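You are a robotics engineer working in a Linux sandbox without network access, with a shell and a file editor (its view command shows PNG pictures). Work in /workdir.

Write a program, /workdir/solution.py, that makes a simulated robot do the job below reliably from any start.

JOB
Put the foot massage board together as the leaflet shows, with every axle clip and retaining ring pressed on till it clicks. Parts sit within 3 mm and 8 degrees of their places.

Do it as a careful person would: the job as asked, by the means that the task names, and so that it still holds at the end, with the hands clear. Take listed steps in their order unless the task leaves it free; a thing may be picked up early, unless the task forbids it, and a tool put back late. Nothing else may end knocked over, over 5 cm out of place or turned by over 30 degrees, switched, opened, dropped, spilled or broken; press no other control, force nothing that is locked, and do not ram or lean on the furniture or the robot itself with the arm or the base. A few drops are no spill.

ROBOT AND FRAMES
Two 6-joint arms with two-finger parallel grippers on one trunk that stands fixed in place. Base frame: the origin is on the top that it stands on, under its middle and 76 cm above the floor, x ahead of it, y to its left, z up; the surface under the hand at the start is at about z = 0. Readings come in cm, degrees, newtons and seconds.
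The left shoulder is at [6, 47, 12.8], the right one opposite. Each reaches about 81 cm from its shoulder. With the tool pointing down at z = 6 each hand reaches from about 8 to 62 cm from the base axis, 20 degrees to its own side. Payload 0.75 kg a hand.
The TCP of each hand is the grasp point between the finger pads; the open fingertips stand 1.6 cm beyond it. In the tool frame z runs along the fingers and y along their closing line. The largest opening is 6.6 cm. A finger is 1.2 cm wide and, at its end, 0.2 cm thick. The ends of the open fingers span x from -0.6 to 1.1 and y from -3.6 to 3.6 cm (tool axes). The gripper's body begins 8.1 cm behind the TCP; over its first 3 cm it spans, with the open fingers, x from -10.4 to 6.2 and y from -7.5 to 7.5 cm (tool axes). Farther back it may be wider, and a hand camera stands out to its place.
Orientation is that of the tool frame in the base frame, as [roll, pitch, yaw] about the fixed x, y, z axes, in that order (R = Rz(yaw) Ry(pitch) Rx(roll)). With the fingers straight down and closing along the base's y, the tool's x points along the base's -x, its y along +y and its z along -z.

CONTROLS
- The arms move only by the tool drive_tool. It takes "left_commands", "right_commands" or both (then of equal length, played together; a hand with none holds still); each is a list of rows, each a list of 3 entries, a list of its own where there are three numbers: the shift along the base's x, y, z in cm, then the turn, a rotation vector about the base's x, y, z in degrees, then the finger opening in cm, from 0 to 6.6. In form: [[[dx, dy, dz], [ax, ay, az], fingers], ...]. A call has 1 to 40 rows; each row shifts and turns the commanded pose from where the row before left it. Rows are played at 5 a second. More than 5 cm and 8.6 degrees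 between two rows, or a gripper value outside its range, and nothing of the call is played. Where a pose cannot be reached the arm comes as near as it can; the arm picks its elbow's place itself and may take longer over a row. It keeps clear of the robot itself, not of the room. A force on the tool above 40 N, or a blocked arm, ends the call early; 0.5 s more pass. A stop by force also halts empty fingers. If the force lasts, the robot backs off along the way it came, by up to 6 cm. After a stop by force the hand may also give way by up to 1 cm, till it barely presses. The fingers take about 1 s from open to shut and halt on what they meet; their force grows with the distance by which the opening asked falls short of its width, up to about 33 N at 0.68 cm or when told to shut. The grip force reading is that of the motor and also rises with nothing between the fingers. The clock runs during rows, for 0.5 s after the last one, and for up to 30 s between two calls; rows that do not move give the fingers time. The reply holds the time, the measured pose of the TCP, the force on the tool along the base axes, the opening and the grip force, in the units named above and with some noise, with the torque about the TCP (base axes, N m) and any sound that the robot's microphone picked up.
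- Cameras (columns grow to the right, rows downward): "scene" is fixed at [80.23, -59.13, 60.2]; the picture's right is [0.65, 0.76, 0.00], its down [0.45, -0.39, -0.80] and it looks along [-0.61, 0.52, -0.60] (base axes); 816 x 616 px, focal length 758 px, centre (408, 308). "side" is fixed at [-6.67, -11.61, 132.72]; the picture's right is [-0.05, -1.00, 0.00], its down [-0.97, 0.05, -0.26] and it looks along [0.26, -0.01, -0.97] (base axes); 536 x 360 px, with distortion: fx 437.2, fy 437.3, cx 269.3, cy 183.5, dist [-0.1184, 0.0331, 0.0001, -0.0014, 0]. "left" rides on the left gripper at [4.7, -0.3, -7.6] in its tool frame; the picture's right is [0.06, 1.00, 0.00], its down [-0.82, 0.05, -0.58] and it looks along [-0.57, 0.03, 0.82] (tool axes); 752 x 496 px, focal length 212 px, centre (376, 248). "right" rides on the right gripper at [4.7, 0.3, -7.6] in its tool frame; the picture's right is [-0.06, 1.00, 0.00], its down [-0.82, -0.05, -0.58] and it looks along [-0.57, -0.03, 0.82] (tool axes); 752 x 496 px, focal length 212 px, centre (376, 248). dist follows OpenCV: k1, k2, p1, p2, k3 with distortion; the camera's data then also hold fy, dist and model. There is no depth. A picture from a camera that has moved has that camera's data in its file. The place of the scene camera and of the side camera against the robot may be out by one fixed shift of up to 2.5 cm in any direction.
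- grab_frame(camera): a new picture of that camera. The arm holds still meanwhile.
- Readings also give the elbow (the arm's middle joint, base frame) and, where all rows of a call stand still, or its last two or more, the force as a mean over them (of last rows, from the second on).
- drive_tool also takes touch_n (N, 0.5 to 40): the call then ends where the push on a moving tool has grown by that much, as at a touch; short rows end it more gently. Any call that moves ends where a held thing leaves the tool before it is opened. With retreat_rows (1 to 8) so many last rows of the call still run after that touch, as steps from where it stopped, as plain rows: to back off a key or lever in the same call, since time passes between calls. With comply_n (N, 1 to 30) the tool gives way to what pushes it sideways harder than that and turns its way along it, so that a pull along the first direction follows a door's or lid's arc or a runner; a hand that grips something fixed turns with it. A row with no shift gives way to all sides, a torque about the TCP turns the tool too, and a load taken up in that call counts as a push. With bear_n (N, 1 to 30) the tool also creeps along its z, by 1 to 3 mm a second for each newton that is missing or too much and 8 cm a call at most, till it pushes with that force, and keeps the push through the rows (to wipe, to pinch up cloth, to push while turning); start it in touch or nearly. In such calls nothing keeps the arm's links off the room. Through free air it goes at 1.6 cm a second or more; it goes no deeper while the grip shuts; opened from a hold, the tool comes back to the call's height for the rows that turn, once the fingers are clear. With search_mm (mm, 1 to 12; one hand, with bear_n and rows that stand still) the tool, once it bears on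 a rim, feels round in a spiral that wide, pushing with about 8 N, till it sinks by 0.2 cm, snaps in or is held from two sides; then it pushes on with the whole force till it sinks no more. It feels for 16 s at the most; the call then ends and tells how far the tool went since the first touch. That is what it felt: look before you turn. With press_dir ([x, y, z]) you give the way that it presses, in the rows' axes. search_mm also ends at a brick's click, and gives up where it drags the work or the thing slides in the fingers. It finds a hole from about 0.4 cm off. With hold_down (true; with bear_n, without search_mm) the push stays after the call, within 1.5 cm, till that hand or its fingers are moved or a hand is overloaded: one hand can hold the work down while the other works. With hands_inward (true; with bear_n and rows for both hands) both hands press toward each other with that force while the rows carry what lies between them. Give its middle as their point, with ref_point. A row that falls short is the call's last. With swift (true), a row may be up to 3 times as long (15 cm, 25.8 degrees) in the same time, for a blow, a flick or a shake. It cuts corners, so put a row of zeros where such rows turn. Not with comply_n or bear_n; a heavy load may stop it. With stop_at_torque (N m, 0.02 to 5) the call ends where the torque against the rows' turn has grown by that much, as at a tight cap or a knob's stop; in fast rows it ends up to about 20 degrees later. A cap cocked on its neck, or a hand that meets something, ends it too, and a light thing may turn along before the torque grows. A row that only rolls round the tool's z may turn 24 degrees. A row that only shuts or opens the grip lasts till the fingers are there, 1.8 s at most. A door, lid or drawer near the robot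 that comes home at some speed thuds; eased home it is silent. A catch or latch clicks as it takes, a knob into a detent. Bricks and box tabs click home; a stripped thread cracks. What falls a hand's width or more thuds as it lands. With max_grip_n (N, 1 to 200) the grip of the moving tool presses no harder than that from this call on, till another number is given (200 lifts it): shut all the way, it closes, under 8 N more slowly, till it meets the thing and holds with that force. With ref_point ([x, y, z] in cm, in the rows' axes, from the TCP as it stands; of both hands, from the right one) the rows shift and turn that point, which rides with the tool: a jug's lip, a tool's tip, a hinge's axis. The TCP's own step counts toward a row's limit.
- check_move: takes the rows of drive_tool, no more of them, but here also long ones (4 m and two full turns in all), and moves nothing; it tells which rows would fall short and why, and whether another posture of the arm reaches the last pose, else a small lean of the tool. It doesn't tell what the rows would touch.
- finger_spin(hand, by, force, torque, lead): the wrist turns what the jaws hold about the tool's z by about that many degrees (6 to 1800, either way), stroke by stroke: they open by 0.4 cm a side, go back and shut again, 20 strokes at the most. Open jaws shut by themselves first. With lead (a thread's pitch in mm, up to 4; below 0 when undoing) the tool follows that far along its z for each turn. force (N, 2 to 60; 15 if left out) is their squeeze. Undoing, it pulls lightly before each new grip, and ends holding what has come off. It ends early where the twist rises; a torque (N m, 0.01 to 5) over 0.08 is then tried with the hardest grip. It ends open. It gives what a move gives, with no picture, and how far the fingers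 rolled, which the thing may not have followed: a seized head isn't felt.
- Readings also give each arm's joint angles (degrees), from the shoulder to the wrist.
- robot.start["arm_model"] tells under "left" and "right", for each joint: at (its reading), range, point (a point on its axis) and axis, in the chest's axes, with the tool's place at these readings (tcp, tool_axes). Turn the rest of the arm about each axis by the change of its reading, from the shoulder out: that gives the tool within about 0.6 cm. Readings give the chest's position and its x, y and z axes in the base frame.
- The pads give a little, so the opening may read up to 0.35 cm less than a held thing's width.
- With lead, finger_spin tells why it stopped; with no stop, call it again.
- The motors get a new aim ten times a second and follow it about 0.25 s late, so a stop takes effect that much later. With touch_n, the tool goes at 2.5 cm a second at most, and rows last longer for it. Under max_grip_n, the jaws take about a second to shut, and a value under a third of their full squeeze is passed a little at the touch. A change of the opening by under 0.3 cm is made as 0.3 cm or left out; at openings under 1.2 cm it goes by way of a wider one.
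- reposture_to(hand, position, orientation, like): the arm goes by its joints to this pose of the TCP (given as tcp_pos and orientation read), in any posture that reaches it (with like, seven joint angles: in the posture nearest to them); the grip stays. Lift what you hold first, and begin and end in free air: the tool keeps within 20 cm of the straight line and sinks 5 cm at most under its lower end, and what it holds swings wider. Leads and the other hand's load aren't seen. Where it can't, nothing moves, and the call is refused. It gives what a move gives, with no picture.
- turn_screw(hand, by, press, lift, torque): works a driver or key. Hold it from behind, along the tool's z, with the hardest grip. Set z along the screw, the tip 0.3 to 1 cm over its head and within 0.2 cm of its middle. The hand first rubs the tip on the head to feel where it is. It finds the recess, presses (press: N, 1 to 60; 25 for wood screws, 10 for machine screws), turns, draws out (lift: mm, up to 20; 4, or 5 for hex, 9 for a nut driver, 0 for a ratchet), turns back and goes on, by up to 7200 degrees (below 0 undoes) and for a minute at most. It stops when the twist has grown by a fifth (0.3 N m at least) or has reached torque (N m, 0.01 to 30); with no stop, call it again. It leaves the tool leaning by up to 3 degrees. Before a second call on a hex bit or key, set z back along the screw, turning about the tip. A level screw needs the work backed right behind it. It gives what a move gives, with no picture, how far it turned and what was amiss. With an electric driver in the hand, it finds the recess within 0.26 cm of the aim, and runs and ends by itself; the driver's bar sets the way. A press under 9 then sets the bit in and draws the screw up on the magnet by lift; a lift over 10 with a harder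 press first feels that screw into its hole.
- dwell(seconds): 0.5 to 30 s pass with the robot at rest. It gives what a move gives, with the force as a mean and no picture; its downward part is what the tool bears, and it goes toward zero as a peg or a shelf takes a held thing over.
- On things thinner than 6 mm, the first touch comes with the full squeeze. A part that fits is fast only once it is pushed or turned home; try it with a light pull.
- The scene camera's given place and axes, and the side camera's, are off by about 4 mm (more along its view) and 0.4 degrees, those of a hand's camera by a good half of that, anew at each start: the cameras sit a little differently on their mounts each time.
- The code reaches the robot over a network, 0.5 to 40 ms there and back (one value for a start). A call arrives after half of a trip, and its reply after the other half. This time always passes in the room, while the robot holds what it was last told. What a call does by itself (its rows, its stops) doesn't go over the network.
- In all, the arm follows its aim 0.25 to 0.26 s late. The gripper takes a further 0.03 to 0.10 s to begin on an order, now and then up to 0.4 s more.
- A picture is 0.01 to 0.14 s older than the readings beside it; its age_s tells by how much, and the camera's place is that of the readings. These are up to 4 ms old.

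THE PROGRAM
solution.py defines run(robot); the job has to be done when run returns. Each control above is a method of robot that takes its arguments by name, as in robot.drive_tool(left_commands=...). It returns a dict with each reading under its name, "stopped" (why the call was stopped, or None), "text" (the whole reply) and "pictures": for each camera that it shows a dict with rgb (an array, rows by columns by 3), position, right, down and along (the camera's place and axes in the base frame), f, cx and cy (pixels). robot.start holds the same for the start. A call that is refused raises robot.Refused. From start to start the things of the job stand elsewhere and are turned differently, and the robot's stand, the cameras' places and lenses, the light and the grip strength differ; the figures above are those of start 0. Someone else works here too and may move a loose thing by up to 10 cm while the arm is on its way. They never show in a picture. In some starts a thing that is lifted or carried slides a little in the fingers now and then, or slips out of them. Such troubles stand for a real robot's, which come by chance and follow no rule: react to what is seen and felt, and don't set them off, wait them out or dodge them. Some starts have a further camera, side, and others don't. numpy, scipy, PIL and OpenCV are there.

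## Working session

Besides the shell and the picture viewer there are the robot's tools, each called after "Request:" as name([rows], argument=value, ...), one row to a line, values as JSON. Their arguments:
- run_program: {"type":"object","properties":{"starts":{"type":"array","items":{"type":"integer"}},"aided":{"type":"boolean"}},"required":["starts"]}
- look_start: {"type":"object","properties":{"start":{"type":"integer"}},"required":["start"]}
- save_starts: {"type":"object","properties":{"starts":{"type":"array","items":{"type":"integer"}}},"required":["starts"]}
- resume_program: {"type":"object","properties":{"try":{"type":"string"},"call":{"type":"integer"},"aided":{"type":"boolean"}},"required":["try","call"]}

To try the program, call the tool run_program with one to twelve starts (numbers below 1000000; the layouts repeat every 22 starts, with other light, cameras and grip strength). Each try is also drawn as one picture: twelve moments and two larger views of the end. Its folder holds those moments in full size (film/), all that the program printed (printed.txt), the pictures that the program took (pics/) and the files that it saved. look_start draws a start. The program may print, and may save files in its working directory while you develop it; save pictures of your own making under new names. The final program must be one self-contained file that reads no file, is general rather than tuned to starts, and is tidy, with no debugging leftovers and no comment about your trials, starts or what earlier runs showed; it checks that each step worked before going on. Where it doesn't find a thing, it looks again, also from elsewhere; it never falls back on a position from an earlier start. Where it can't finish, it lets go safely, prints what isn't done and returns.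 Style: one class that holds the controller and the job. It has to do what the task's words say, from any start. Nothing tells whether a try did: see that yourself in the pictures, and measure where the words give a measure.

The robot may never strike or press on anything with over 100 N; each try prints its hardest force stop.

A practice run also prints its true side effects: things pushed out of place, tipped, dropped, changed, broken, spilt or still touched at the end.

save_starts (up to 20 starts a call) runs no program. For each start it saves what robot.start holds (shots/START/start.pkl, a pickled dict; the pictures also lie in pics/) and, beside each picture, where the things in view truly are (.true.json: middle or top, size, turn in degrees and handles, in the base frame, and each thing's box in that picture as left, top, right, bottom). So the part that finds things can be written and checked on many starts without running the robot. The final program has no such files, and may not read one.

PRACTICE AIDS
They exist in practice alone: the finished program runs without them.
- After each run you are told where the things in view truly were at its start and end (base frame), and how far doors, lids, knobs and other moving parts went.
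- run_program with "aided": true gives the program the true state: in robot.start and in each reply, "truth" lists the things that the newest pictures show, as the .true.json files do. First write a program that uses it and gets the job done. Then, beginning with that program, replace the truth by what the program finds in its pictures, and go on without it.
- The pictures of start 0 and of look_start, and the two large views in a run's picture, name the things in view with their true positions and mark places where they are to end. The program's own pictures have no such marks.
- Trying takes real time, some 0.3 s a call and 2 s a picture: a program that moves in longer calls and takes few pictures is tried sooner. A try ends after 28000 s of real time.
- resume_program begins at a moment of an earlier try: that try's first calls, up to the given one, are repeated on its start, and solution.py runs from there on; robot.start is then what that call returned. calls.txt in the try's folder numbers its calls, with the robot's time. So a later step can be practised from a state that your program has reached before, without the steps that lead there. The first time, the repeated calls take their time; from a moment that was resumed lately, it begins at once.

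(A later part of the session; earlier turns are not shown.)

```bash
cd /workdir && cat src/f_class.py
```

```text
class Assembly:
    """The controller and the job."""

    def __init__(self, robot):
        self.robot = robot
        self.arms = [self.new_arm(name) for name in ("left", "right")]
        self.boards, self.sightings, self.misfit = [], [], 0.
        self.loose, self.mounted = [], []
        self.ground = np.full(MAP_SIZE, CLUTTER_TOP, np.float32)
        self.doubtful, self.clicked, self.loosened, self.setbacks = False, False, 0, 0
        self.random = np.random.default_rng(0)

    def new_arm(self, name):
        """An arm's state. Its errors: six joint offsets, camera shift and turn, stand's lean."""
        start = self.robot.start
        shoulder = np.add(start["chest position"], start["arm_model"][name]["point"][1])
        arm = Record(name=name, shoulder=shoulder, side=np.sign(shoulder[1]), lag=np.zeros(6),
                     opening=WIDEST, held=None, parked=False, wood=None,
                     errors=np.zeros(14), usual=np.zeros(14),
                     doubt=np.r_[1.5 * DEG, [3 * DEG] * 5, .2, .2, .3, [.3 * DEG] * 5])
        self.read(arm, start)
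        arm.mount = inv(self.tool(arm)) @ camera_pose(start["pictures"][name])
        return arm

    # ------------------------------------------------------------ moving

    @staticmethod
    def read(arm, reply):
        turn = Rotation.from_euler("xyz", reply[arm.name + "_orientation"], degrees=True)
        arm.joints = inverse(pose(arm.shoulder), pose(reply[arm.name + "_tcp_pos"], turn.as_rotvec()))
        arm.gap, arm.force = reply[arm.name + "_finger_gap"], reply[arm.name + "_contact_force"]

    def call(self, control, **arguments):
        """Uses one of the robot's controls and listens for parts that click on or pop off."""
        try:
            reply = getattr(self.robot, control)(**arguments)
        except self.robot.Refused as refusal:
            raise InterruptedError(str(refusal)) from refusal
        for sound in re.findall("snap|click|pop", " ".join(re.findall("heard:.*", reply["text"]))):
            self.loosened += sound == "pop" and not self.clicked
            self.clicked = sound != "pop"
        return reply

    @staticmethod
    def stand(arm):
        return pose(arm.shoulder, (*arm.errors[12:], 0))

    def posture(self, arm, joints):
        """Where the tool and the joints truly are at these readings."""
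        return forward(self.stand(arm), joints + arm.errors[:6])

    def tool(self, arm):
        return self.posture(arm, arm.joints)[0]

    def levers(self, arm):
        """How far the tool moves, along x, y and z, for a turn of each joint."""
        tool, hinges = self.posture(arm, arm.joints)
        return np.cross(hinges[:, 1], tool[:3, 3] - hinges[:, 0]).T

    def solve(self, arm, tools):
        """The joint readings at which the tool truly has these poses, or comes nearest."""
        joints = inverse(self.stand(arm), tools, STRETCH) - arm.errors[:6]
        return np.clip(joints, LOWEST - 3 * DEG, HIGHEST + DEG)

    def reaches(self, arm, tools):
        joints = inverse(self.stand(arm), tools) - arm.errors[:6]
        return ((joints > LOWEST) & (joints < HIGHEST)).all(-1)

    def command(self, arm, aims, rest):
        """Plays rows through these commanded joint angles; raises InterruptedError at a stop."""
        aim, rows = arm.joints + arm.lag, []
        for stop in aims:
            step = between(*(forward(np.eye(4), joints - SAG)[0] for joints in (aim, stop)))
            pieces = int(max(norm(step[:3]) / 4.8, norm(step[3:]) / (8.4 * DEG))) + 1
            step, aim = step / pieces, stop
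            rows += [[step[:3].tolist(), (step[3:] / DEG).tolist(), arm.opening]] * pieces
        rows += [[[0, 0, 0], [0, 0, 0], arm.opening]] * rest
        for first in range(0, len(rows), 40):
            reply = self.call("drive_tool", **{arm.name + "_commands": rows[first:first + 40]})
            self.read(arm, reply)
            if reply["stopped"]:
                arm.lag = np.zeros(6)
                raise InterruptedError(reply["stopped"])
        arm.lag = aim - arm.joints

    def drive(self, arm, path, rest=1):
        """Follows a path of joint readings, one a row, leading each joint by its friction."""
        before, last, lag, way, aims = arm.joints, arm.joints, arm.lag, np.zeros(6), []
        for joints in path:
            turning = abs(joints - last) > .04 * DEG
            way = np.where(turning, np.sign(joints - last), way)
            lag = np.where(turning, way * play(joints), lag)
            if not aims and abs(lag - arm.lag).max() > DEG:
                aims.append(last + lag)
            aims.append(joints + lag)
            last = joints
        self.command(arm, aims, rest)
        followed, limit = (abs(arm.joints - before) > .3 * DEG) & (way != 0), play(arm.joints)
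        arm.lag = np.where(followed, way * limit, np.clip(arm.lag, -limit, limit))

    def line(self, arm, goal):
        """Moves the tool straight to a pose, by about a centimetre a row."""
        start = self.tool(arm)
        step = between(start, goal)
        count = int(max(norm(step[:3]), norm(step[3:]) * 20)) + 1
        tools = np.array([moved(start, step * share) for share in np.arange(1, count + 1) / count])
        self.drive(arm, self.solve(arm, tools))

    def nudge(self, arm, goal, onward=(0, 0, 0)):
        """One short step: the big joints make up what is missing to the goal, and all go onward."""
        levers = self.levers(arm)[:, :3]
        miss = goal[:3, 3] - self.tool(arm)[:3, 3]
        step = np.linalg.solve(levers.T @ levers + np.eye(3), levers.T @ miss)
        here, there = self.solve(arm, np.array([goal, moved(goal, onward)]))
        self.drive(arm, [arm.joints + np.r_[step, 0, 0, 0] + there - here])

    def settle(self, arm, goal, within):
        """Brings the tool to within that many cm sideways of a pose, and about to its height."""
        miss = between(self.tool(arm), goal)
        if norm(miss[:3]) > .6 or norm(miss[3:]) > 1.2 * DEG:
            self.line(arm, goal)
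        for _ in range(6):
            miss = (self.tool(arm) - goal)[:3, 3]
            if arm.force[2] > TOUCH:
                raise InterruptedError("the hand met something on its way down")
            if norm(miss[:2]) < within and abs(miss[2]) < .4:
                break
            self.nudge(arm, moved(goal, np.clip(miss[2] - .1, -.25, .2) * Z))

    def lower(self, arm, goal, way=Z):
        """Comes down to a pose against this direction in short steps, until there or in touch.

        Gives the distance that is left.
        """
        left = (self.tool(arm) - goal)[:3, 3] @ way
        for _ in range(int(left / .4) + 6):
            if left < .08 or self.clicked or arm.force[2] > TOUCH:
                break
            self.nudge(arm, moved(goal, left * way), -min(left, .4) * way)
            left = (self.tool(arm) - goal)[:3, 3] @ way
        return left

    def press(self, arm, hardest):
        """Pushes straight down, harder step by step, until a click; then eases off."""
        start = self.tool(arm)[2, 3]
        for _ in range(18):
            if self.clicked or arm.force[2] > hardest or start - self.tool(arm)[2, 3] > 1.5:
                break
            self.command(arm, [arm.joints + arm.lag - 3.5 * self.levers(arm)[2] / STIFFNESS], 1)
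        self.command(arm, [arm.joints], 1)

    def grip(self, arm, opening):
        """Opens or shuts the fingers, with the arm no longer pushing, and waits for them."""
        if arm.force[2] > TOUCH:
            self.command(arm, [arm.joints], 1)
        rest = 3 + int(abs(arm.gap - opening) * .8)
        arm.opening = float(np.clip(opening, 0, WIDEST))
        self.command(arm, [], rest)

    def back_out(self, arm, distance=5.):
        tool = self.tool(arm)
        self.line(arm, moved(tool, way_out(tool) * distance))

    def outer_points(self, arm):
        """Points on the hand and on what it holds, in the tool's frame."""
        held = [apply(arm.held.grip, corners_of(arm.held.kind))] if arm.held else []
        return np.vstack([hand_points(arm.gap, max(arm.gap, arm.opening)), *held])

    def swing(self, arm, goal):
        """Moves the tool up, across and down to a pose, as low as is safe."""
        def tools_at(path):
            return np.array([self.posture(arm, joints)[0] for joints in path])

        ends = np.array([self.tool(arm), goal])
        points, heights = self.outer_points(arm), self.terrain().wide
        for height in range(6, 30, 2):
            raised = ends.copy()
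            raised[:, 2, 3] = np.maximum(ends[:, 2, 3], height)
            across = tools_at(np.linspace(*self.solve(arm, raised), 40))
            across[:, 2, 3] = np.maximum(across[:, 2, 3], height)
            if headroom(apply(tools_at(self.solve(arm, across)), points), heights).min() > 1.5:
                break
        up, down = np.linspace(ends[0], raised[0], 5), np.linspace(raised[1], ends[1], 5)
        tools = np.concatenate([up, across, down])
        steps = np.array([between(a, b) for a, b in zip(tools, tools[1:])])
        steps = np.maximum(norm(steps[:, :3], axis=1), norm(steps[:, 3:], axis=1) * 28)
        length = np.r_[0, np.cumsum(steps)]
        count = int(length[-1] / 2.5) + 3
        speed = np.minimum(np.minimum(np.arange(count), np.arange(count)[::-1]) + 1, 3)
        stops = length[-1] * np.cumsum(speed) / speed.sum()
        path = [np.interp(stops, length, column) for column in self.solve(arm, tools).T]
        self.drive(arm, np.transpose(path), rest=2)

    def park(self, arm):
        if not arm.parked:
            self.swing(arm, pose(arm.shoulder + (22, 0, 14)) @ DOWN)
            arm.parked = True

    def travel(self, arm, goal):
        """Moves the tool to a pose, with the other arm out of the way."""
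        self.park(self.arms[arm is self.arms[0]])
        arm.parked = False
        self.swing(arm, goal)

    # ------------------------------------------------------------ seeing the board

    def camera(self, arm, joints):
        tool, hinges = self.posture(arm, joints)
        return tool @ arm.mount @ pose(arm.errors[6:9], arm.errors[9:12]), hinges

    def photograph(self, arm):
        """Takes a picture with the arm's camera and masks its own fingers."""
        view = develop(self.call("grab_frame", camera=arm.name)["pictures"][arm.name])
        view.arm, view.joints, view.gap = arm, arm.joints, arm.gap
        self.update(view)
        return view

    def update(self, view):
        """Places a view by the arm's latest calibration."""
        view.camera = self.camera(view.arm, view.joints)[0]
        view.tool = self.posture(view.arm, view.joints)[0]
        view.hidden = covered(unmasked(view), [(fingers(FINGER, view.gap), view.tool)]).hidden

    def viewpoint(self, arm, target, distance, turn=0., lean=0.):
        """A safe tool pose in reach whose camera looks at the target from about that far."""
        out, points, heights = target - arm.shoulder, self.outer_points(arm), self.terrain().wide
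        for distance in distance + np.arange(0, 15, 3):
            for tilt in np.arange(lean, 70 * DEG, 5 * DEG):
                tool = (pose(turn=np.arctan2(out[1], out[0]) * Z) @ pose(turn=(np.pi - tilt) * Y)
                        @ pose(turn=turn * Z))
                tool[:3, 3] = target - tool[:3, :3] @ (arm.mount[:3, 3] + distance * (Z - .14 * X))
                if self.reaches(arm, tool) and headroom(apply(tool, points), heights) > 3:
                    return tool
        return None

    def look(self, arm, *aim):
        """A view of a target, in a list that is empty if there is no safe place for it."""
        tool = self.viewpoint(arm, *aim)
        if tool is None:
            return []
        self.travel(arm, tool)
        return [self.photograph(arm)]

    def find_mount(self, arm, views):
        """Measures from the open fingertips' outline how the camera sits on the hand."""
        camera = inv(views[0].tool) @ views[0].camera
        views = [Record(**{**vars(view), "camera": camera}) for view in views]
        for view in views:
            view.hidden = 1 - paint(view, fingers([box((0, .5, .6), (3, 3, 3))], view.gap), np.eye(4))
        gap = np.mean([view.gap for view in views])
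        found = fit(views, [("dark", fingers([FINGERTIP], gap))], np.eye(4), camera,
                    (.3, .3, .4, 1e-3, 1e-3, 1e-3), (12, 8, 5, 3, 2), halo=.03)
        if found.score > .5:
            arm.usual[6:9] = arm.errors[6:9] = arm.errors[6:9] - found.change[:3]
            arm.doubt[6:9] = (.03, .03, .05)

    @property
    def board(self):
        x, y, yaw = self.boards[-1]
        return pose((x, y, 0), yaw * Z)

    def on_board(self, colour=None):
        """The (solids, pose) of the mounted parts, or of those of one colour."""
        return [(kind.solids, self.board @ seat) for kind, seat in self.mounted
                if colour in (None, kind.colour)]

    def over_board(self, point):
        return (abs(apply(inv(self.board), point)[0, :2]) < (14, 8)).all()

    def calibrate(self, sightings, boards):
        """The arms' errors and board places that explain these sightings best, and the misfit."""
        arms = [Record(**vars(arm)) for arm in self.arms]
        state = np.r_[arms[0].errors, arms[1].errors, np.ravel(boards)]
        usual = np.r_[arms[0].usual, arms[1].usual, np.ravel(boards)]
        prior = np.r_[arms[0].doubt, arms[1].doubt, np.full(state.size - 28, 100.)] ** -2
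        for _ in range(6):
            arms[0].errors, arms[1].errors = state[:14], state[14:28]
            normal, pull = np.diag(prior), prior * (usual - state)
            misfit = (prior * (usual - state) ** 2).sum()
            for seen in sightings:
                camera, hinges = self.camera(arms[seen.arm], seen.joints)
                own, place = 14 * seen.arm, 28 + 3 * seen.board
                x, y, yaw = state[place:place + 3]
                miss = between(np.eye(4), seen.matrix @ inv(pose((x, y, 0), yaw * Z)) @ camera)
                points = np.vstack([hinges[:, 0], hinges[:2, 0], (x, y, 0)])
                axes = np.vstack([hinges[:, 1], X, Y, Z])
                twists = np.hstack([np.cross(axes, camera[:3, 3] - points) @ camera[:3, :3],
                                    axes @ camera[:3, :3]]).T
                slope = np.zeros((6, state.size))
                slope[:, own:own + 14] = np.hstack([twists[:, :6], np.eye(6), twists[:, 6:8]])
                slope[:3, place:place + 2], slope[:, place + 2] = -camera[:2, :3].T, -twists[:, 8]
                square = miss @ seen.weight @ miss
                weighted = slope.T @ seen.weight / np.sqrt(1 + square / 20)
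                normal, pull = normal + weighted @ slope, pull - weighted @ miss
                misfit += 40 * (np.sqrt(1 + square / 20) - 1)
            step = np.linalg.solve(normal, pull)
            state = state + step
            if step @ pull < .3:
                break
        return state, misfit

    def learn(self, view, found):
        """Adds a sighting of the board, which may have been moved; false if it cannot be right."""
        wobble = np.diag(np.r_[[.06] * 3, [.12 * DEG] * 3] ** 2)
        weight = inv(inv(found.information + 1e-3 * np.eye(6)) + wobble)
        place = (*found.pose[:2, 3], np.arctan2(found.pose[1, 0], found.pose[0, 0]))
        matrix = inv(view.camera) @ found.pose
        stayed = [(self.boards, 20)] if self.boards else []
        shifted = [(self.boards + [place], 35)] if found.score > .62 else []
        for boards, allowed in stayed + shifted:
            seen = Record(arm=int(view.arm is self.arms[1]), joints=view.joints, matrix=matrix,
                          weight=weight, board=len(boards) - 1)
            state, misfit = self.calibrate(self.sightings + [seen], boards)
            if misfit - self.misfit < allowed:
                self.arms[0].errors, self.arms[1].errors = state[:14], state[14:28]
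                self.boards, self.misfit = list(state[28:].reshape(-1, 3)), misfit
                self.sightings.append(seen)
                self.update(view)
                view.board = view.camera @ matrix
                return True
        return False

    def see_board(self, view, search=False):
        """Finds the board where it is expected or, with search, anywhere in the picture."""
        def found_at(seen, guess, shift, reaches, least):
            found = fit([seen], BOARD, guess, seen.camera, [shift] * 3 + [2 * shift * DEG] * 3, reaches, 3.)
            return found.score > .5 and found.edges > least and self.learn(view, found)

        self.update(view)
        held, far = view.arm.held, (16, 12, 8, 5, 3, 2, 2)
        bare = covered(view, [(held.kind.solids, view.tool @ held.grip)] if held else [])
        if self.boards:
            seen = covered(bare, self.on_board())
            if found_at(seen, self.board, .3, (6, 4, 2, 2), 60) or found_at(seen, self.board, 1., far, 120):
                return True
        if not search:
            return False
        ahead = view.camera[:3, 3] + view.camera[:3, :3] @ (0, -.3, 1) * (view.camera[2, 3] - PLATE_TOP)
        poses = [pose((*ahead[:2], 0), yaw * Z) for yaw in np.arange(0, 360, 10) * DEG]
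        for _, guess in match([bare], BOARD, poses, np.r_[ahead[:2], PLATE_TOP], 18, 30, .4, 1.2)[:4]:
            parts = [(kind.solids, guess @ seat) for kind, seat in self.mounted]
            if found_at(covered(bare, parts), guess, 3., far, 120):
                return True
        return False

    def study_board(self, arm):
        """Views of the board from several sides, which calibrate the arm."""
        views = []
        for along, distance, turn, lean in ((0, 30, 0, 0), (0, 24, 70, 0), (0, 22, -70, 0),
                                            (0, 20, 0, 25), (6, 18, 0, 0), (-6, 18, 0, 0)):
            target = apply(self.board, np.array([along, 0, PLATE_TOP]))[0]
            for view in self.look(arm, target, distance, turn * DEG, lean * DEG):
                self.see_board(view, search=True)
                views.append(view)
        return views

    # ------------------------------------------------------------ seeing the table

    def sweep(self, arm, x):
        """Views from above along a line over the arm's side of the table, the innermost first."""
        views = []
        for stop in [(21, 40), (21, 49)] + [(x, y) for y in range(51, -4, -9)]:
            target = np.r_[stop, PLATE_TOP] * (1, arm.side, 1)
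            out = target - arm.shoulder
            views += self.look(arm, target, 30, np.arctan2(out[1], out[0]) + arm.side * np.pi / 2)
        return views[::-1]

    def overview(self, x):
        """Sweeps with both arms and finds the board in the views."""
        views = []
        for arm in self.arms:
            own, seen = self.sweep(arm, x), False
            if arm.wood is None:
                arm.wood = wood_colour(own)
                self.find_mount(arm, own)
            for number, view in enumerate(own):
                seen |= self.see_board(view, search=not seen and number < 4)
            views += own
        return views

    def map_table(self, views):
        for view in views:
            self.update(view)
        things = [(part.kind.solids, part.pose) for part in self.loose]
        self.ground = map_ground(views, things + self.on_board() + [(FITTINGS + PLATE, self.board)])
        raise_map(self.ground, POLE, np.eye(4))
        for arm in self.arms:
            foot = pose(arm.shoulder * (1, 1, 0))
            beside = foot @ pose((16, 0, 3)) @ DOWN
            read = forward(pose(arm.shoulder), self.solve(arm, beside))[0]
            raise_map(self.ground, PEDESTAL, beside @ inv(read) @ foot)

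    def missing(self, kind):
        """How many parts of a kind are neither mounted, held nor known to lie somewhere."""
        known = ([own for own, _ in self.mounted] + [part.kind for part in self.loose]
                 + [arm.held.kind for arm in self.arms if arm.held])
        return len(kind.seats) - sum(own is kind for own in known)

    def floors(self, kind, point):
        """The heights that a part near this point may rest on."""
        around = self.ground[cells(lathe([(kind.radius + r, 0) for r in (.5, 1, 1.5)], point))]
        on_tray = (around < TRAY_TOP).mean() > 6 * (around == 0).mean() + .2
        return (TRAY_TOP,) if on_tray else (0, TRAY_TOP)

    def take_stock(self, views):
        """Finds the loose parts in these views and maps all else as obstacles."""
        self.loose, finds = [], []
        self.map_table(views)
        for kind in filter(self.missing, KINDS):
            alike = self.on_board(kind.colour)
            if kind.colour in ("dark", "steel"):
                alike.append((FITTINGS, self.board))
            masked = [covered(view, alike) for view in views]
            for point in blobs(masked, kind, TRAY_TOP)[:self.missing(kind) + 5]:
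                if not self.over_board(point):
                    finds.append(identify(masked, kind, point, self.floors(kind, point), kind.tips))
            for point in list(filter(self.over_board, blobs(masked, kind, PLATE_TOP + 1.2)))[:2]:
                finds.append(identify(masked, kind, point, PLATE_TOP + np.arange(4) * .8, 12.))
        for part in sorted(finds, key=lambda part: -part.score):
            if part.score > .25 and self.missing(part.kind) and all(
                    norm(part.pose[:3, 3] - other.pose[:3, 3]) > 1.5 for other in self.loose):
                self.loose.append(part)
        self.map_table(views)
        self.doubtful = False

    def survey(self):
        """Calibrates both arms on the board and takes stock; true if there were views enough."""
        self.boards, self.sightings, self.misfit = [], [], 0.
        views = self.overview(SWEEPS[self.setbacks % len(SWEEPS)])
        if not self.boards:
            raise InterruptedError("the board was not found")
        self.map_table(views)
        self.take_stock(views + self.study_board(self.arms[0]) + self.study_board(self.arms[1]))
        return len(self.sightings) > 2 * len(self.boards) + 8

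    def look_again(self):
        """Takes stock anew, from more places as long as parts are missing."""
        views = []
        for x in SWEEPS:
            views += self.overview(x)
            self.take_stock(views)
            if not any(map(self.missing, KINDS)):
                break

    def see_held(self, view):
        """Measures how the part sits in the fingers.

        Shading can feign a small turn, so only a large one that fits clearly better is believed.
        """
        held, colour = view.arm.held, view.arm.held.kind.colour
        if colour == "steel":
            return
        if colour == "dark":
            view = covered(view, self.on_board() + [(FITTINGS, self.board)], 1)
        else:
            alike = [(part.kind.solids, part.pose) for part in self.loose if part.kind is held.kind]
            view = covered(unmasked(view), alike + self.on_board(colour) + self.on_board("steel"), 1)

        def fitted(grip, spread, reaches):
            jaws = np.array([(-9, -1, -9), (9, 1, 9)]) * (1, view.gap / 2 + PAD_GIVE, 1) + grip[1, 3] * Y
            looks = [[points.clip(*jaws) for points in body] for body in placed(held.kind.looks, grip)]
            found = fit([view], [(colour, looks)], view.tool, view.tool @ pose(grip[:3, 3]),
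                        spread * np.repeat([1, DEG], 3), reaches, halo=.1)
            return found.score, inv(view.tool) @ found.pose @ grip

        score, grip = fitted(held.taken, (.15, .05, .2, .5, .5, .5), (10, 7, 4, 3, 2, 2))
        free_score, free_grip = fitted(held.grip, (.4, .05, .4, .5, 12, .5), (16, 12, 8, 5, 3, 2, 2))
        before = held.grip
        if free_score > max(score + .14, .45) and (score < .45 or differ(grip, free_grip, .25)):
            held.taken = held.grip = free_grip
        elif score > .45:
            held.grip = grip
        if differ(before, held.grip):
            raise InterruptedError(f"the {held.kind.name} has slid in the fingers")

    def see_seated(self, view, kind, seat):
        """Whether the view shows a part of this kind sitting in this seat."""
        place = (view.board if self.see_board(view) else self.board) @ seat
        if kind.colour == "steel":
            return (signs(view, "glint")[paint(view, kind.looks, place) > 0] > 0).sum() >= 3
        found = fit([view], [(kind.colour, kind.looks)], place, place,
                    (.2, .2, .003 if kind.clicks else .1, DEG, DEG, 3 * DEG), (7, 5, 3, 2, 2))
        return found.score > .4 and norm(found.change[:3]) < .32 and norm(found.change[3:]) < 8 * DEG
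```

```bash
cd /workdir && cat src/b_shapes.py && cat src/g_plan.py
```

```text
# ---------------------------------------------------------------- the hand

WIDEST = 6.6
FINGERTIP = taper((1.55, -.21, .775, 0, .17), (-2, -.81, 1.5, 0, 1.675))
FINGER = [taper((1.6, -.25, .8, 0, .25), (-4.5, -1.5, 2., 0, 2.7)),
          taper((-4.3, -1.5, 2., 0, 2.7), (-5.1, -2.5, 2.9, 0, 2.7), (-8, -2.5, 2.9, 0, 2.7))]
BODY = [box((0, 0, -9.6), (6, 15.8, 3.8)), box((-6.7, 0, -11.5), (8.4, 6, 3.6)),
        box((4.6, 0, -8.6), (4.2, 2.2, 3.2)), box((0, 0, -16), (7, 8, 10))]
POLE = [solid(lathe([(r, 0), (r, top)])) for r, top in ((5.7, 5), (4.8, 30))]
PEDESTAL = [solid(lathe([(9.8, 0), (9.8, 19)]))]
PAD_X, PAD_GIVE, FINGER_END = .15, .04, 1.55
GRIP_ROOM = .9
PRESS_LEANS = (0, 10, -10, 20, -20, 30, -30)


def fingers(sections, gap):
    return [solid((corners + gap / 2 * Y) * (1, side, 1)) for corners in sections
            for side in (1, -1)]


def hand_points(*gaps):
    """Points all over the hand, densest at the fingertips, for testing its clearance."""
    def lattice(corners, *shares):
        corners = corners.reshape(2, 2, 2, 3)
        weights = [np.c_[1 - share, share] for share in shares]
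        return np.einsum("ai,bj,ck,ijkl->abcl", *weights, corners).reshape(-1, 3)

    def even(count):
        return np.linspace(0, 1, count)

    finger = np.vstack([lattice(FINGER[0], even(7) ** 1.7, even(3), even(2)),
                        lattice(FINGER[1][4:], even(2), even(3), even(2))])
    finger = np.vstack([finger + gap / 2 * Y for gap in gaps])
    body = [lattice(corners, *(even(int(size / 3) + 2) for size in np.ptp(corners, axis=0)))
            for corners in BODY]
    return np.vstack([finger, finger * (1, -1, 1), *body])


# ---------------------------------------------------------------- the board and its parts

PLATE_TOP = 2.
RIBBED_X, FLUTED_X, FORK_Y = -10., -3.5, 5.4
LARGE_CUPS, SMALL_CUPS = ((3.6, 3.7), (10.2, -3.7)), ((3.6, -3.7), (10.2, 3.7))


def fork(x, y):
    prongs = [box((x + side * .7725, y, 3.315), (.625, 1.39, 2.63)) for side in (1, -1)]
    return [solid(corners) for corners in prongs + [box((x, y, 2.845), (2.17, 1.39, 1.69))]]


def cup(centre, radius, step):
    rims = [lathe([(radius - .695, z)], centre) for z in (PLATE_TOP, step + .56)]
    return [solid(lathe([(r, PLATE_TOP), (r, z)], centre), *rims)
            for r, z in ((radius, step), (radius - .39, step + .56))]


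FITTINGS = sum([fork(x, y) for x in (RIBBED_X, FLUTED_X) for y in (FORK_Y, -FORK_Y)]
               + [cup(centre, 2.55, 2.92) for centre in LARGE_CUPS]
               + [cup(centre, 2.15, 2.52) for centre in SMALL_CUPS], [])
PLATE = [solid(np.vstack([lathe([(1.97, .19), (1.97, 1.89)], (x, y), 24)
                          for x in (11.975, -11.975) for y in (5.775, -5.775)]))]
BOARD = [("dark", FITTINGS), ("grey", PLATE)]


def turns(axis, degrees):
    return np.array([pose(turn=angle * DEG * axis) for angle in degrees])


def combined(first, second):
    return (first[:, None] @ second).reshape(-1, 4, 4)


def grasps(leans, depth, closing=X):
    """Tool poses in a part's frame: jaws along closing, leant about that line."""
    start = pose(turn=np.cross(Y, closing) * np.pi / 2) @ DOWN
    return start @ turns(Y, leans) @ pose((-PAD_X, 0, -depth))


def roller(name, colour, x):
    body = placed([solid(lathe([(1.85, -4.5), (1.85, 4.5)]))], pose(turn=np.pi / 2 * X))
    axle = [solid(box((0, 0, 0), (.7, 12, .7)))]
    return Record(name=name, colour=colour, solids=body + axle, looks=body, core=3.5, radius=5.4,
                  seats=[pose((x, 0, 4.1))], entry=2.7, slant=0., drop=0., clicks=False,
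                  twins=combined(turns(Z, (0, 180)), turns(Y, range(0, 360, 10))),
                  grasps=grasps((0, 15, -15), .6), widths=[3.7] * 3,
                  rests=[pose(1.85 * Z)], yaws=[range(0, 180, 10)], tips=1.)


def ball(name, radius, cups):
    def mirrored_room(eye):
        normals = lathe([(1, 0)]) + eye / norm(eye)
        return [solid(radius * normals / norm(normals, axis=1, keepdims=True))]

    sphere = lathe([(radius * np.cos(a), radius * np.sin(a)) for a in np.linspace(-1.5, 1.5, 9)], sides=16)
    leans = combined(turns(X, range(-45, 50, 15)), turns(Y, (0, 12, -12)))
    return Record(name=name, colour="steel", solids=[solid(sphere)], looks=mirrored_room,
                  core=.7 * radius, radius=radius,
                  seats=[pose((*centre, PLATE_TOP + radius)) for centre in cups], entry=1.2,
                  slant=0., drop=.6, clicks=False, twins=combined(turns(Z, range(0, 360, 15)), leans),
                  grasps=grasps((0,), .8), widths=[2 * radius],
                  rests=[pose(radius * Z)], yaws=[(0,)], tips=0.)


def ring(name, colour, radius, height, hole, cups, step):
    top, leans = height / 2, range(0, 360, 10)
    body = [solid(lathe([(radius, -top), (radius, top - .3), (radius - .3, top)]),
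                  lathe([(hole, top)]), lathe([(hole, top - .4)]), lathe([(radius - .35, -top)]))]
    return Record(name=name, colour=colour, solids=body, looks=body, core=radius, radius=radius,
                  seats=[pose((*centre, step + top)) for centre in cups], entry=.9, slant=0.,
                  drop=0., clicks=True, press_gap=2 * hole + .25,
                  presses=pose(top * Z) @ grasps(PRESS_LEANS, FINGER_END),
                  twins=turns(Z, range(0, 360, 15)), grasps=grasps(leans, 2.15 - top),
                  widths=[2 * radius] * len(leans),
                  rests=[pose(top * Z), pose(radius * Z, np.pi / 2 * X), pose(top * Z, np.pi * X)],
                  yaws=[(0,), range(0, 360, 15), (0,)], tips=10.)


def clip():
    legs = [box((side * 1.335, 0, 0), (.43, 1.4, 1.66)) for side in (1, -1)]
    body = [solid(corners) for corners in legs + [box((0, 0, .63), (3.1, 1.4, .4))]]
    leans, half = range(0, 360, 10), range(0, 180, 15)
    return Record(name="axle clip", colour="red", solids=body, looks=body, core=1.4, radius=1.9,
                  seats=[pose((x, y, 4.37)) for x in (RIBBED_X, FLUTED_X) for y in (FORK_Y, -FORK_Y)],
                  entry=1.4, slant=.24, drop=0., clicks=True, press_gap=0., twins=turns(Z, (0, 180)),
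                  presses=combined(pose(.83 * Z) @ turns(X, PRESS_LEANS),
                                   grasps(PRESS_LEANS, FINGER_END, Y)),
                  grasps=np.concatenate([grasps(leans[:1], 1.05), grasps(leans[1:], 1.25),
                                         grasps(leans, 1.25, Y)]),
                  widths=[3.1] * len(leans) + [1.4] * len(leans),
                  rests=[pose(.83 * Z), pose(.7 * Z, np.pi / 2 * X), pose(.83 * Z, np.pi * X),
                         pose(1.55 * Z, np.pi / 2 * Y)],
                  yaws=[half, range(0, 360, 15), half, range(0, 360, 15)], tips=1.)


# The kinds of parts, in the leaflet's order.
#   solids, looks      its bodies, and what shows of it in a picture
#   core, radius       how wide the patch of its colour is, at least and at most
#   seats              the places on the board that take one
#   entry, slant       how far above its seat it is lined up, and how far outwards for each cm
#   drop               how far above its seat it is let go
#   twins              the turns that leave it alike
#   grasps, widths     tool poses in its frame, and how wide it is between the jaws in each
#   presses, press_gap tool poses and opening for pressing it home with the fingertips
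#   rests, yaws, tips  the ways it can lie, and by how many degrees it may lie aslant
KINDS = [roller("ribbed roller", "blue", RIBBED_X), roller("fluted roller", "dark", FLUTED_X),
         clip(), ball("large steel ball", 1.8, LARGE_CUPS), ball("small steel ball", 1.4, SMALL_CUPS),
         ring("large retaining ring", "orange", 2.57, 1.9, 1.7, LARGE_CUPS, 2.92),
         ring("small retaining ring", "green", 2.17, 1.7, 1.33, SMALL_CUPS, 2.52)]

# Colours are judged on logarithms, counted from the table's. A test takes red minus green, blue
# minus green and green, and gives margins that must all be positive. Across an edge the tone,
# a weighted sum of red, green and blue, drops by at least the contrast.
COLOURS = dict(
    dark=Record(test=lambda r, b, g: [-g - .55, b - r - .05], tone=(-.33, -.34, -.33), contrast=.4),
    grey=Record(test=lambda r, b, g: [b - r - .25], tone=(-1, 0, 1), contrast=.12),
    steel=Record(test=lambda r, b, g: [b - r - .14, r + .4, .25 - r], tone=(-1, 0, 1), contrast=.12),
    red=Record(test=lambda r, b, g: [r - .38, b + .12], tone=(1, -1, 0), contrast=.25),
    orange=Record(test=lambda r, b, g: [r - .28, -b - .1], tone=(1, 0, -1), contrast=.25),
    green=Record(test=lambda r, b, g: [-r - .3, .1 - b], tone=(-1, 1, 0), contrast=.25),
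    blue=Record(test=lambda r, b, g: [b - r - .7], tone=(-1, 0, 1), contrast=.25),
    glint=Record(test=lambda r, b, g: [g - .3, b - r - .14]),
    wood=Record(test=lambda r, b, g: [.11 - b + r, .22 - abs(r), g + 1.2]),
    tray=Record(test=lambda r, b, g: [r - b - .09]))

EDGE_NOISE = .6                                   # pixels
REGRASP = 4.                                      # what laying a part down adds to a plan's cost
ATTEMPTS = 12                                     # for each part
SWEEPS = (31, 24, 38)                             # x of the lines along which the table is viewed
TOUCH, PUSH_IN_GRIP, PUSH_WITH_TIPS = 14, 28, 36  # newtons, as read
TRAY_TOP = .9
CLUTTER_TOP, LEAFLET_SLOPE = 17, 66 * DEG
ROBOT_FRONT, WORK_FRONT = 20., 41.                # x between which clutter is seen from all sides
MAP_CORNER, MAP_EXTENT = np.array([-8., -76.]), np.array([80, 152])


    # ------------------------------------------------------------ planning

    def terrain(self, without=None):
        """The heights of everything, widened by a tight, a roomy and a wide margin."""
        heights = self.ground.copy()
        for part in self.loose:
            if part is not without:
                raise_map(heights, part.kind.solids, part.pose)
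        heights = grown(heights, .2 / CELL)
        for solids, place in self.on_board() + [(FITTINGS + PLATE, self.board)] if self.boards else []:
            raise_map(heights, solids, place)
        return Record(tight=heights, roomy=grown(heights, .4 / CELL), wide=grown(heights, 1.4 / CELL))

    def rate(self, arm, tools, width, terrain):
        """What each tool pose costs with jaws opened for this width; infinite if it cannot be."""
        costs = np.full(tools.shape[:-2], np.inf)
        usable = tools[..., 2, 2] < -np.cos(53 * DEG)
        for lift in (0, 4):
            usable[usable] = self.reaches(arm, pose(lift * Z) @ tools[usable])
        tools = tools[usable]
        points = apply(tools, hand_points(width, width + GRIP_ROOM))
        joints = self.solve(arm, tools) / DEG
        cost = ((np.arccos(np.clip(-tools[:, 2, 2], -1, 1)) / (25 * DEG)) ** 2
                + 1.5 * (headroom(points, terrain.roomy) < .1) + 2 * (headroom(points, terrain.wide) < -6)
                + .4 * (joints[:, 5] / 120) ** 4 + (40 / joints[:, 2]) ** 4
                + self.random.uniform(0, .7 * self.setbacks, len(tools)))
        clear = headroom(points, terrain.tight) > .1 - .1 * min(self.setbacks, 3)
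        costs[usable] = np.where(clear, cost, np.inf)
        return costs

    def options(self, kind, place, terrain):
        """The cost and tool pose of each grasp on a part at this place, by arm and grasp."""
        tools = place @ kind.twins @ kind.grasps[:, None]
        costs = np.empty((2, *tools.shape[:2]))
        for number, arm in enumerate(self.arms):
            for width in set(kind.widths):
                same = np.equal(kind.widths, width)
                costs[number, same] = self.rate(arm, tools[same], width, terrain)
        return costs.min(2), tools[np.arange(len(tools)), costs.argmin(2)]

    def free_spots(self, terrain):
        """A few points on the bare table that are handy for both arms."""
        room = cv2.distanceTransform(np.uint8(terrain.tight < .05), cv2.DIST_L2, 5) * CELL
        points = grid(2.).reshape(-1, 3)
        points = points[(abs(points[:, :2] - (28, 0)) < (18, 45)).all(1) & (room[cells(points)] > 3.5)]
        tools = np.tile(turns(Z, range(0, 360, 45)) @ DOWN, (len(points), 1, 1, 1))
        tools[..., :3, 3] = points[:, None] + 2 * Z
        costs = sum(np.minimum(self.rate(arm, tools, 3., terrain), 4).mean(1) for arm in self.arms)
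        costs, spots = costs - .3 * np.minimum(room[cells(points)], 7), []
        for _ in range(min(4, len(points))):
            spots.append(points[costs.argmin()])
            costs[norm(points - spots[-1], axis=1) < 7] += 9
        return spots

    def free_places(self, kind, terrain):
        """Poses in which a part can be laid on the bare table."""
        places = [pose(spot, yaw * DEG * Z) @ rest for spot in self.free_spots(terrain)
                  for rest, yaws in zip(kind.rests, kind.yaws) for yaw in yaws]
        return [place for place in places
                if terrain.roomy[cells(apply(place, corners_of(kind)))].max() < .05]

    def prospects(self, kind, seat, terrain, detour):
        """Places to put a part, the seat first, and what it costs to mount it from each;
        also that cost for a part in hand, by arm and grasp. A detour lets it be gripped anew."""
        places = [pose(kind.drop * Z) @ self.board @ seat]
        places += self.free_places(kind, terrain) if detour else []
        costs = np.array([self.options(kind, place, terrain)[0] for place in places])
        values = np.r_[0, np.full(len(places) - 1, np.inf)]
        for _ in range(4):
            onward = (costs + values[:, None, None]).min(0)
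            values[1:] = REGRASP + (costs[1:] + onward).min((1, 2))
        return Record(places=np.array(places), values=values, onward=onward)

    def plan_pick(self, kind, seat):
        """The best part, arm and grasp for this seat, or None; parts astray on the board first."""
        best, parts = Record(cost=np.inf), [part for part in self.loose if part.kind is kind]
        for detour in (False, True):
            for part in [part for part in parts if self.over_board(part.pose[:3, 3])] or parts:
                terrain = self.terrain(part)
                costs, tools = self.options(kind, part.pose, terrain)
                if costs.min() + detour * REGRASP < best.cost:
                    costs = costs + self.prospects(kind, seat, terrain, detour).onward
                    number, grasp = np.unravel_index(costs.argmin(), costs.shape)
                    if costs.min() < best.cost:
                        best = Record(cost=costs.min(), part=part, arm=self.arms[number],
                                      tool=tools[number, grasp], grasp=grasp)
        return best if np.isfinite(best.cost) else None

    def plan_put(self, arm, seat):
        """Where the held part goes next, as which twin, and whether that is the seat; or None."""
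        held, terrain, best = arm.held, self.terrain(), Record(cost=np.inf)
        grip = held.grip if differ(held.meant, held.grip) else held.meant
        for detour, fall, enough in ((False, 0, 0), (True, 0, REGRASP), (True, .5, 30)):
            if best.cost > enough:
                outlook = self.prospects(held.kind, seat, terrain, detour)
                places = outlook.places[:, None] @ held.kind.twins
                places[1:, :, 2, 3] += fall
                costs = self.rate(arm, places @ inv(grip), held.width, terrain) + outlook.values[:, None]
                costs[0] += 40 * (held.tries >= 3)
                number, twin = np.unravel_index(costs.argmin(), costs.shape)
                best = Record(cost=costs.min(), place=outlook.places[number], seated=number == 0,
                              twin=held.kind.twins[twin])
        return best if np.isfinite(best.cost) else None
```

```bash
cd /workdir && wc -l runs/034_start1039/calls.txt && cut -c1-170 runs/034_start1039/calls.txt | awk 'NR<=5' && grep -n -i "stop\|heard" runs/034_start1039/calls.txt | cut -c1-200 | head -30; ls runs/034_start1039/pics | grep png | tr '\n' ' '
```

```text
613 runs/034_start1039/calls.txt
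1 2.0 s drive_tool
2 6.9 s drive_tool
3 6.9 s grab_frame
4 9.1 s drive_tool
5 9.1 s grab_frame
000_left.png 000_right.png 000_scene.png 000_side.png 004_left.png 006_left.png 008_left.png 011_left.png 013_left.png 015_left.png 018_left.png 020_left.png 022_left.png 026_right.png 029_right.png 031_right.png 033_right.png 036_right.png 038_right.png 040_right.png 043_right.png 045_right.png 050_left.png 052_left.png 055_left.png 057_left.png 060_left.png 062_left.png 066_right.png 069_right.png 072_right.png 074_right.png 077_right.png 079_right.png 083_right.png 099_right.png 101_right.png 103_right.png 120_right.png 125_left.png 136_left.png 139_left.png 157_right.png 168_right.png 171_right.png 175_right.png 195_right.png 199_right.png 216_right.png 218_right.png 220_right.png 245_right.png 254_right.png 256_right.png 258_right.png 280_right.png 291_right.png 294_right.png 297_right.png 315_left.png 329_left.png 332_left.png 349_right.png 360_right.png 362_right.png 365_right.png 384_right.png 394_right.png 396_right.png 400_right.png 408_right.png 413_left.png 415_left.png 417_left.png 420_left.png 422_left.png 424_left.png 426_left.png 428_left.png 430_left.png 433_right.png 435_right.png 437_right.png 440_right.png 442_right.png 444_right.png 446_right.png 448_right.png 450_right.png 453_left.png 456_left.png 458_left.png 460_left.png 462_left.png 464_left.png 466_left.png 468_left.png 470_left.png 473_right.png 475_right.png 477_right.png 480_right.png 482_right.png 484_right.png 486_right.png 488_right.png 490_right.png 493_left.png 496_left.png 498_left.png 500_left.png 502_left.png 504_left.png 506_left.png 508_left.png 510_left.png 513_right.png 515_right.png 517_right.png 519_right.png 522_right.png 524_right.png 526_right.png 528_right.png 530_right.png 533_right.png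 544_right.png 546_right.png 552_right.png 559_right.png 566_right.png 578_right.png 589_right.png 591_right.png 598_right.png 604_right.png 610_right.png 620_right.png 631_right.png 634_right.png 640_right.png 646_right.png 
```

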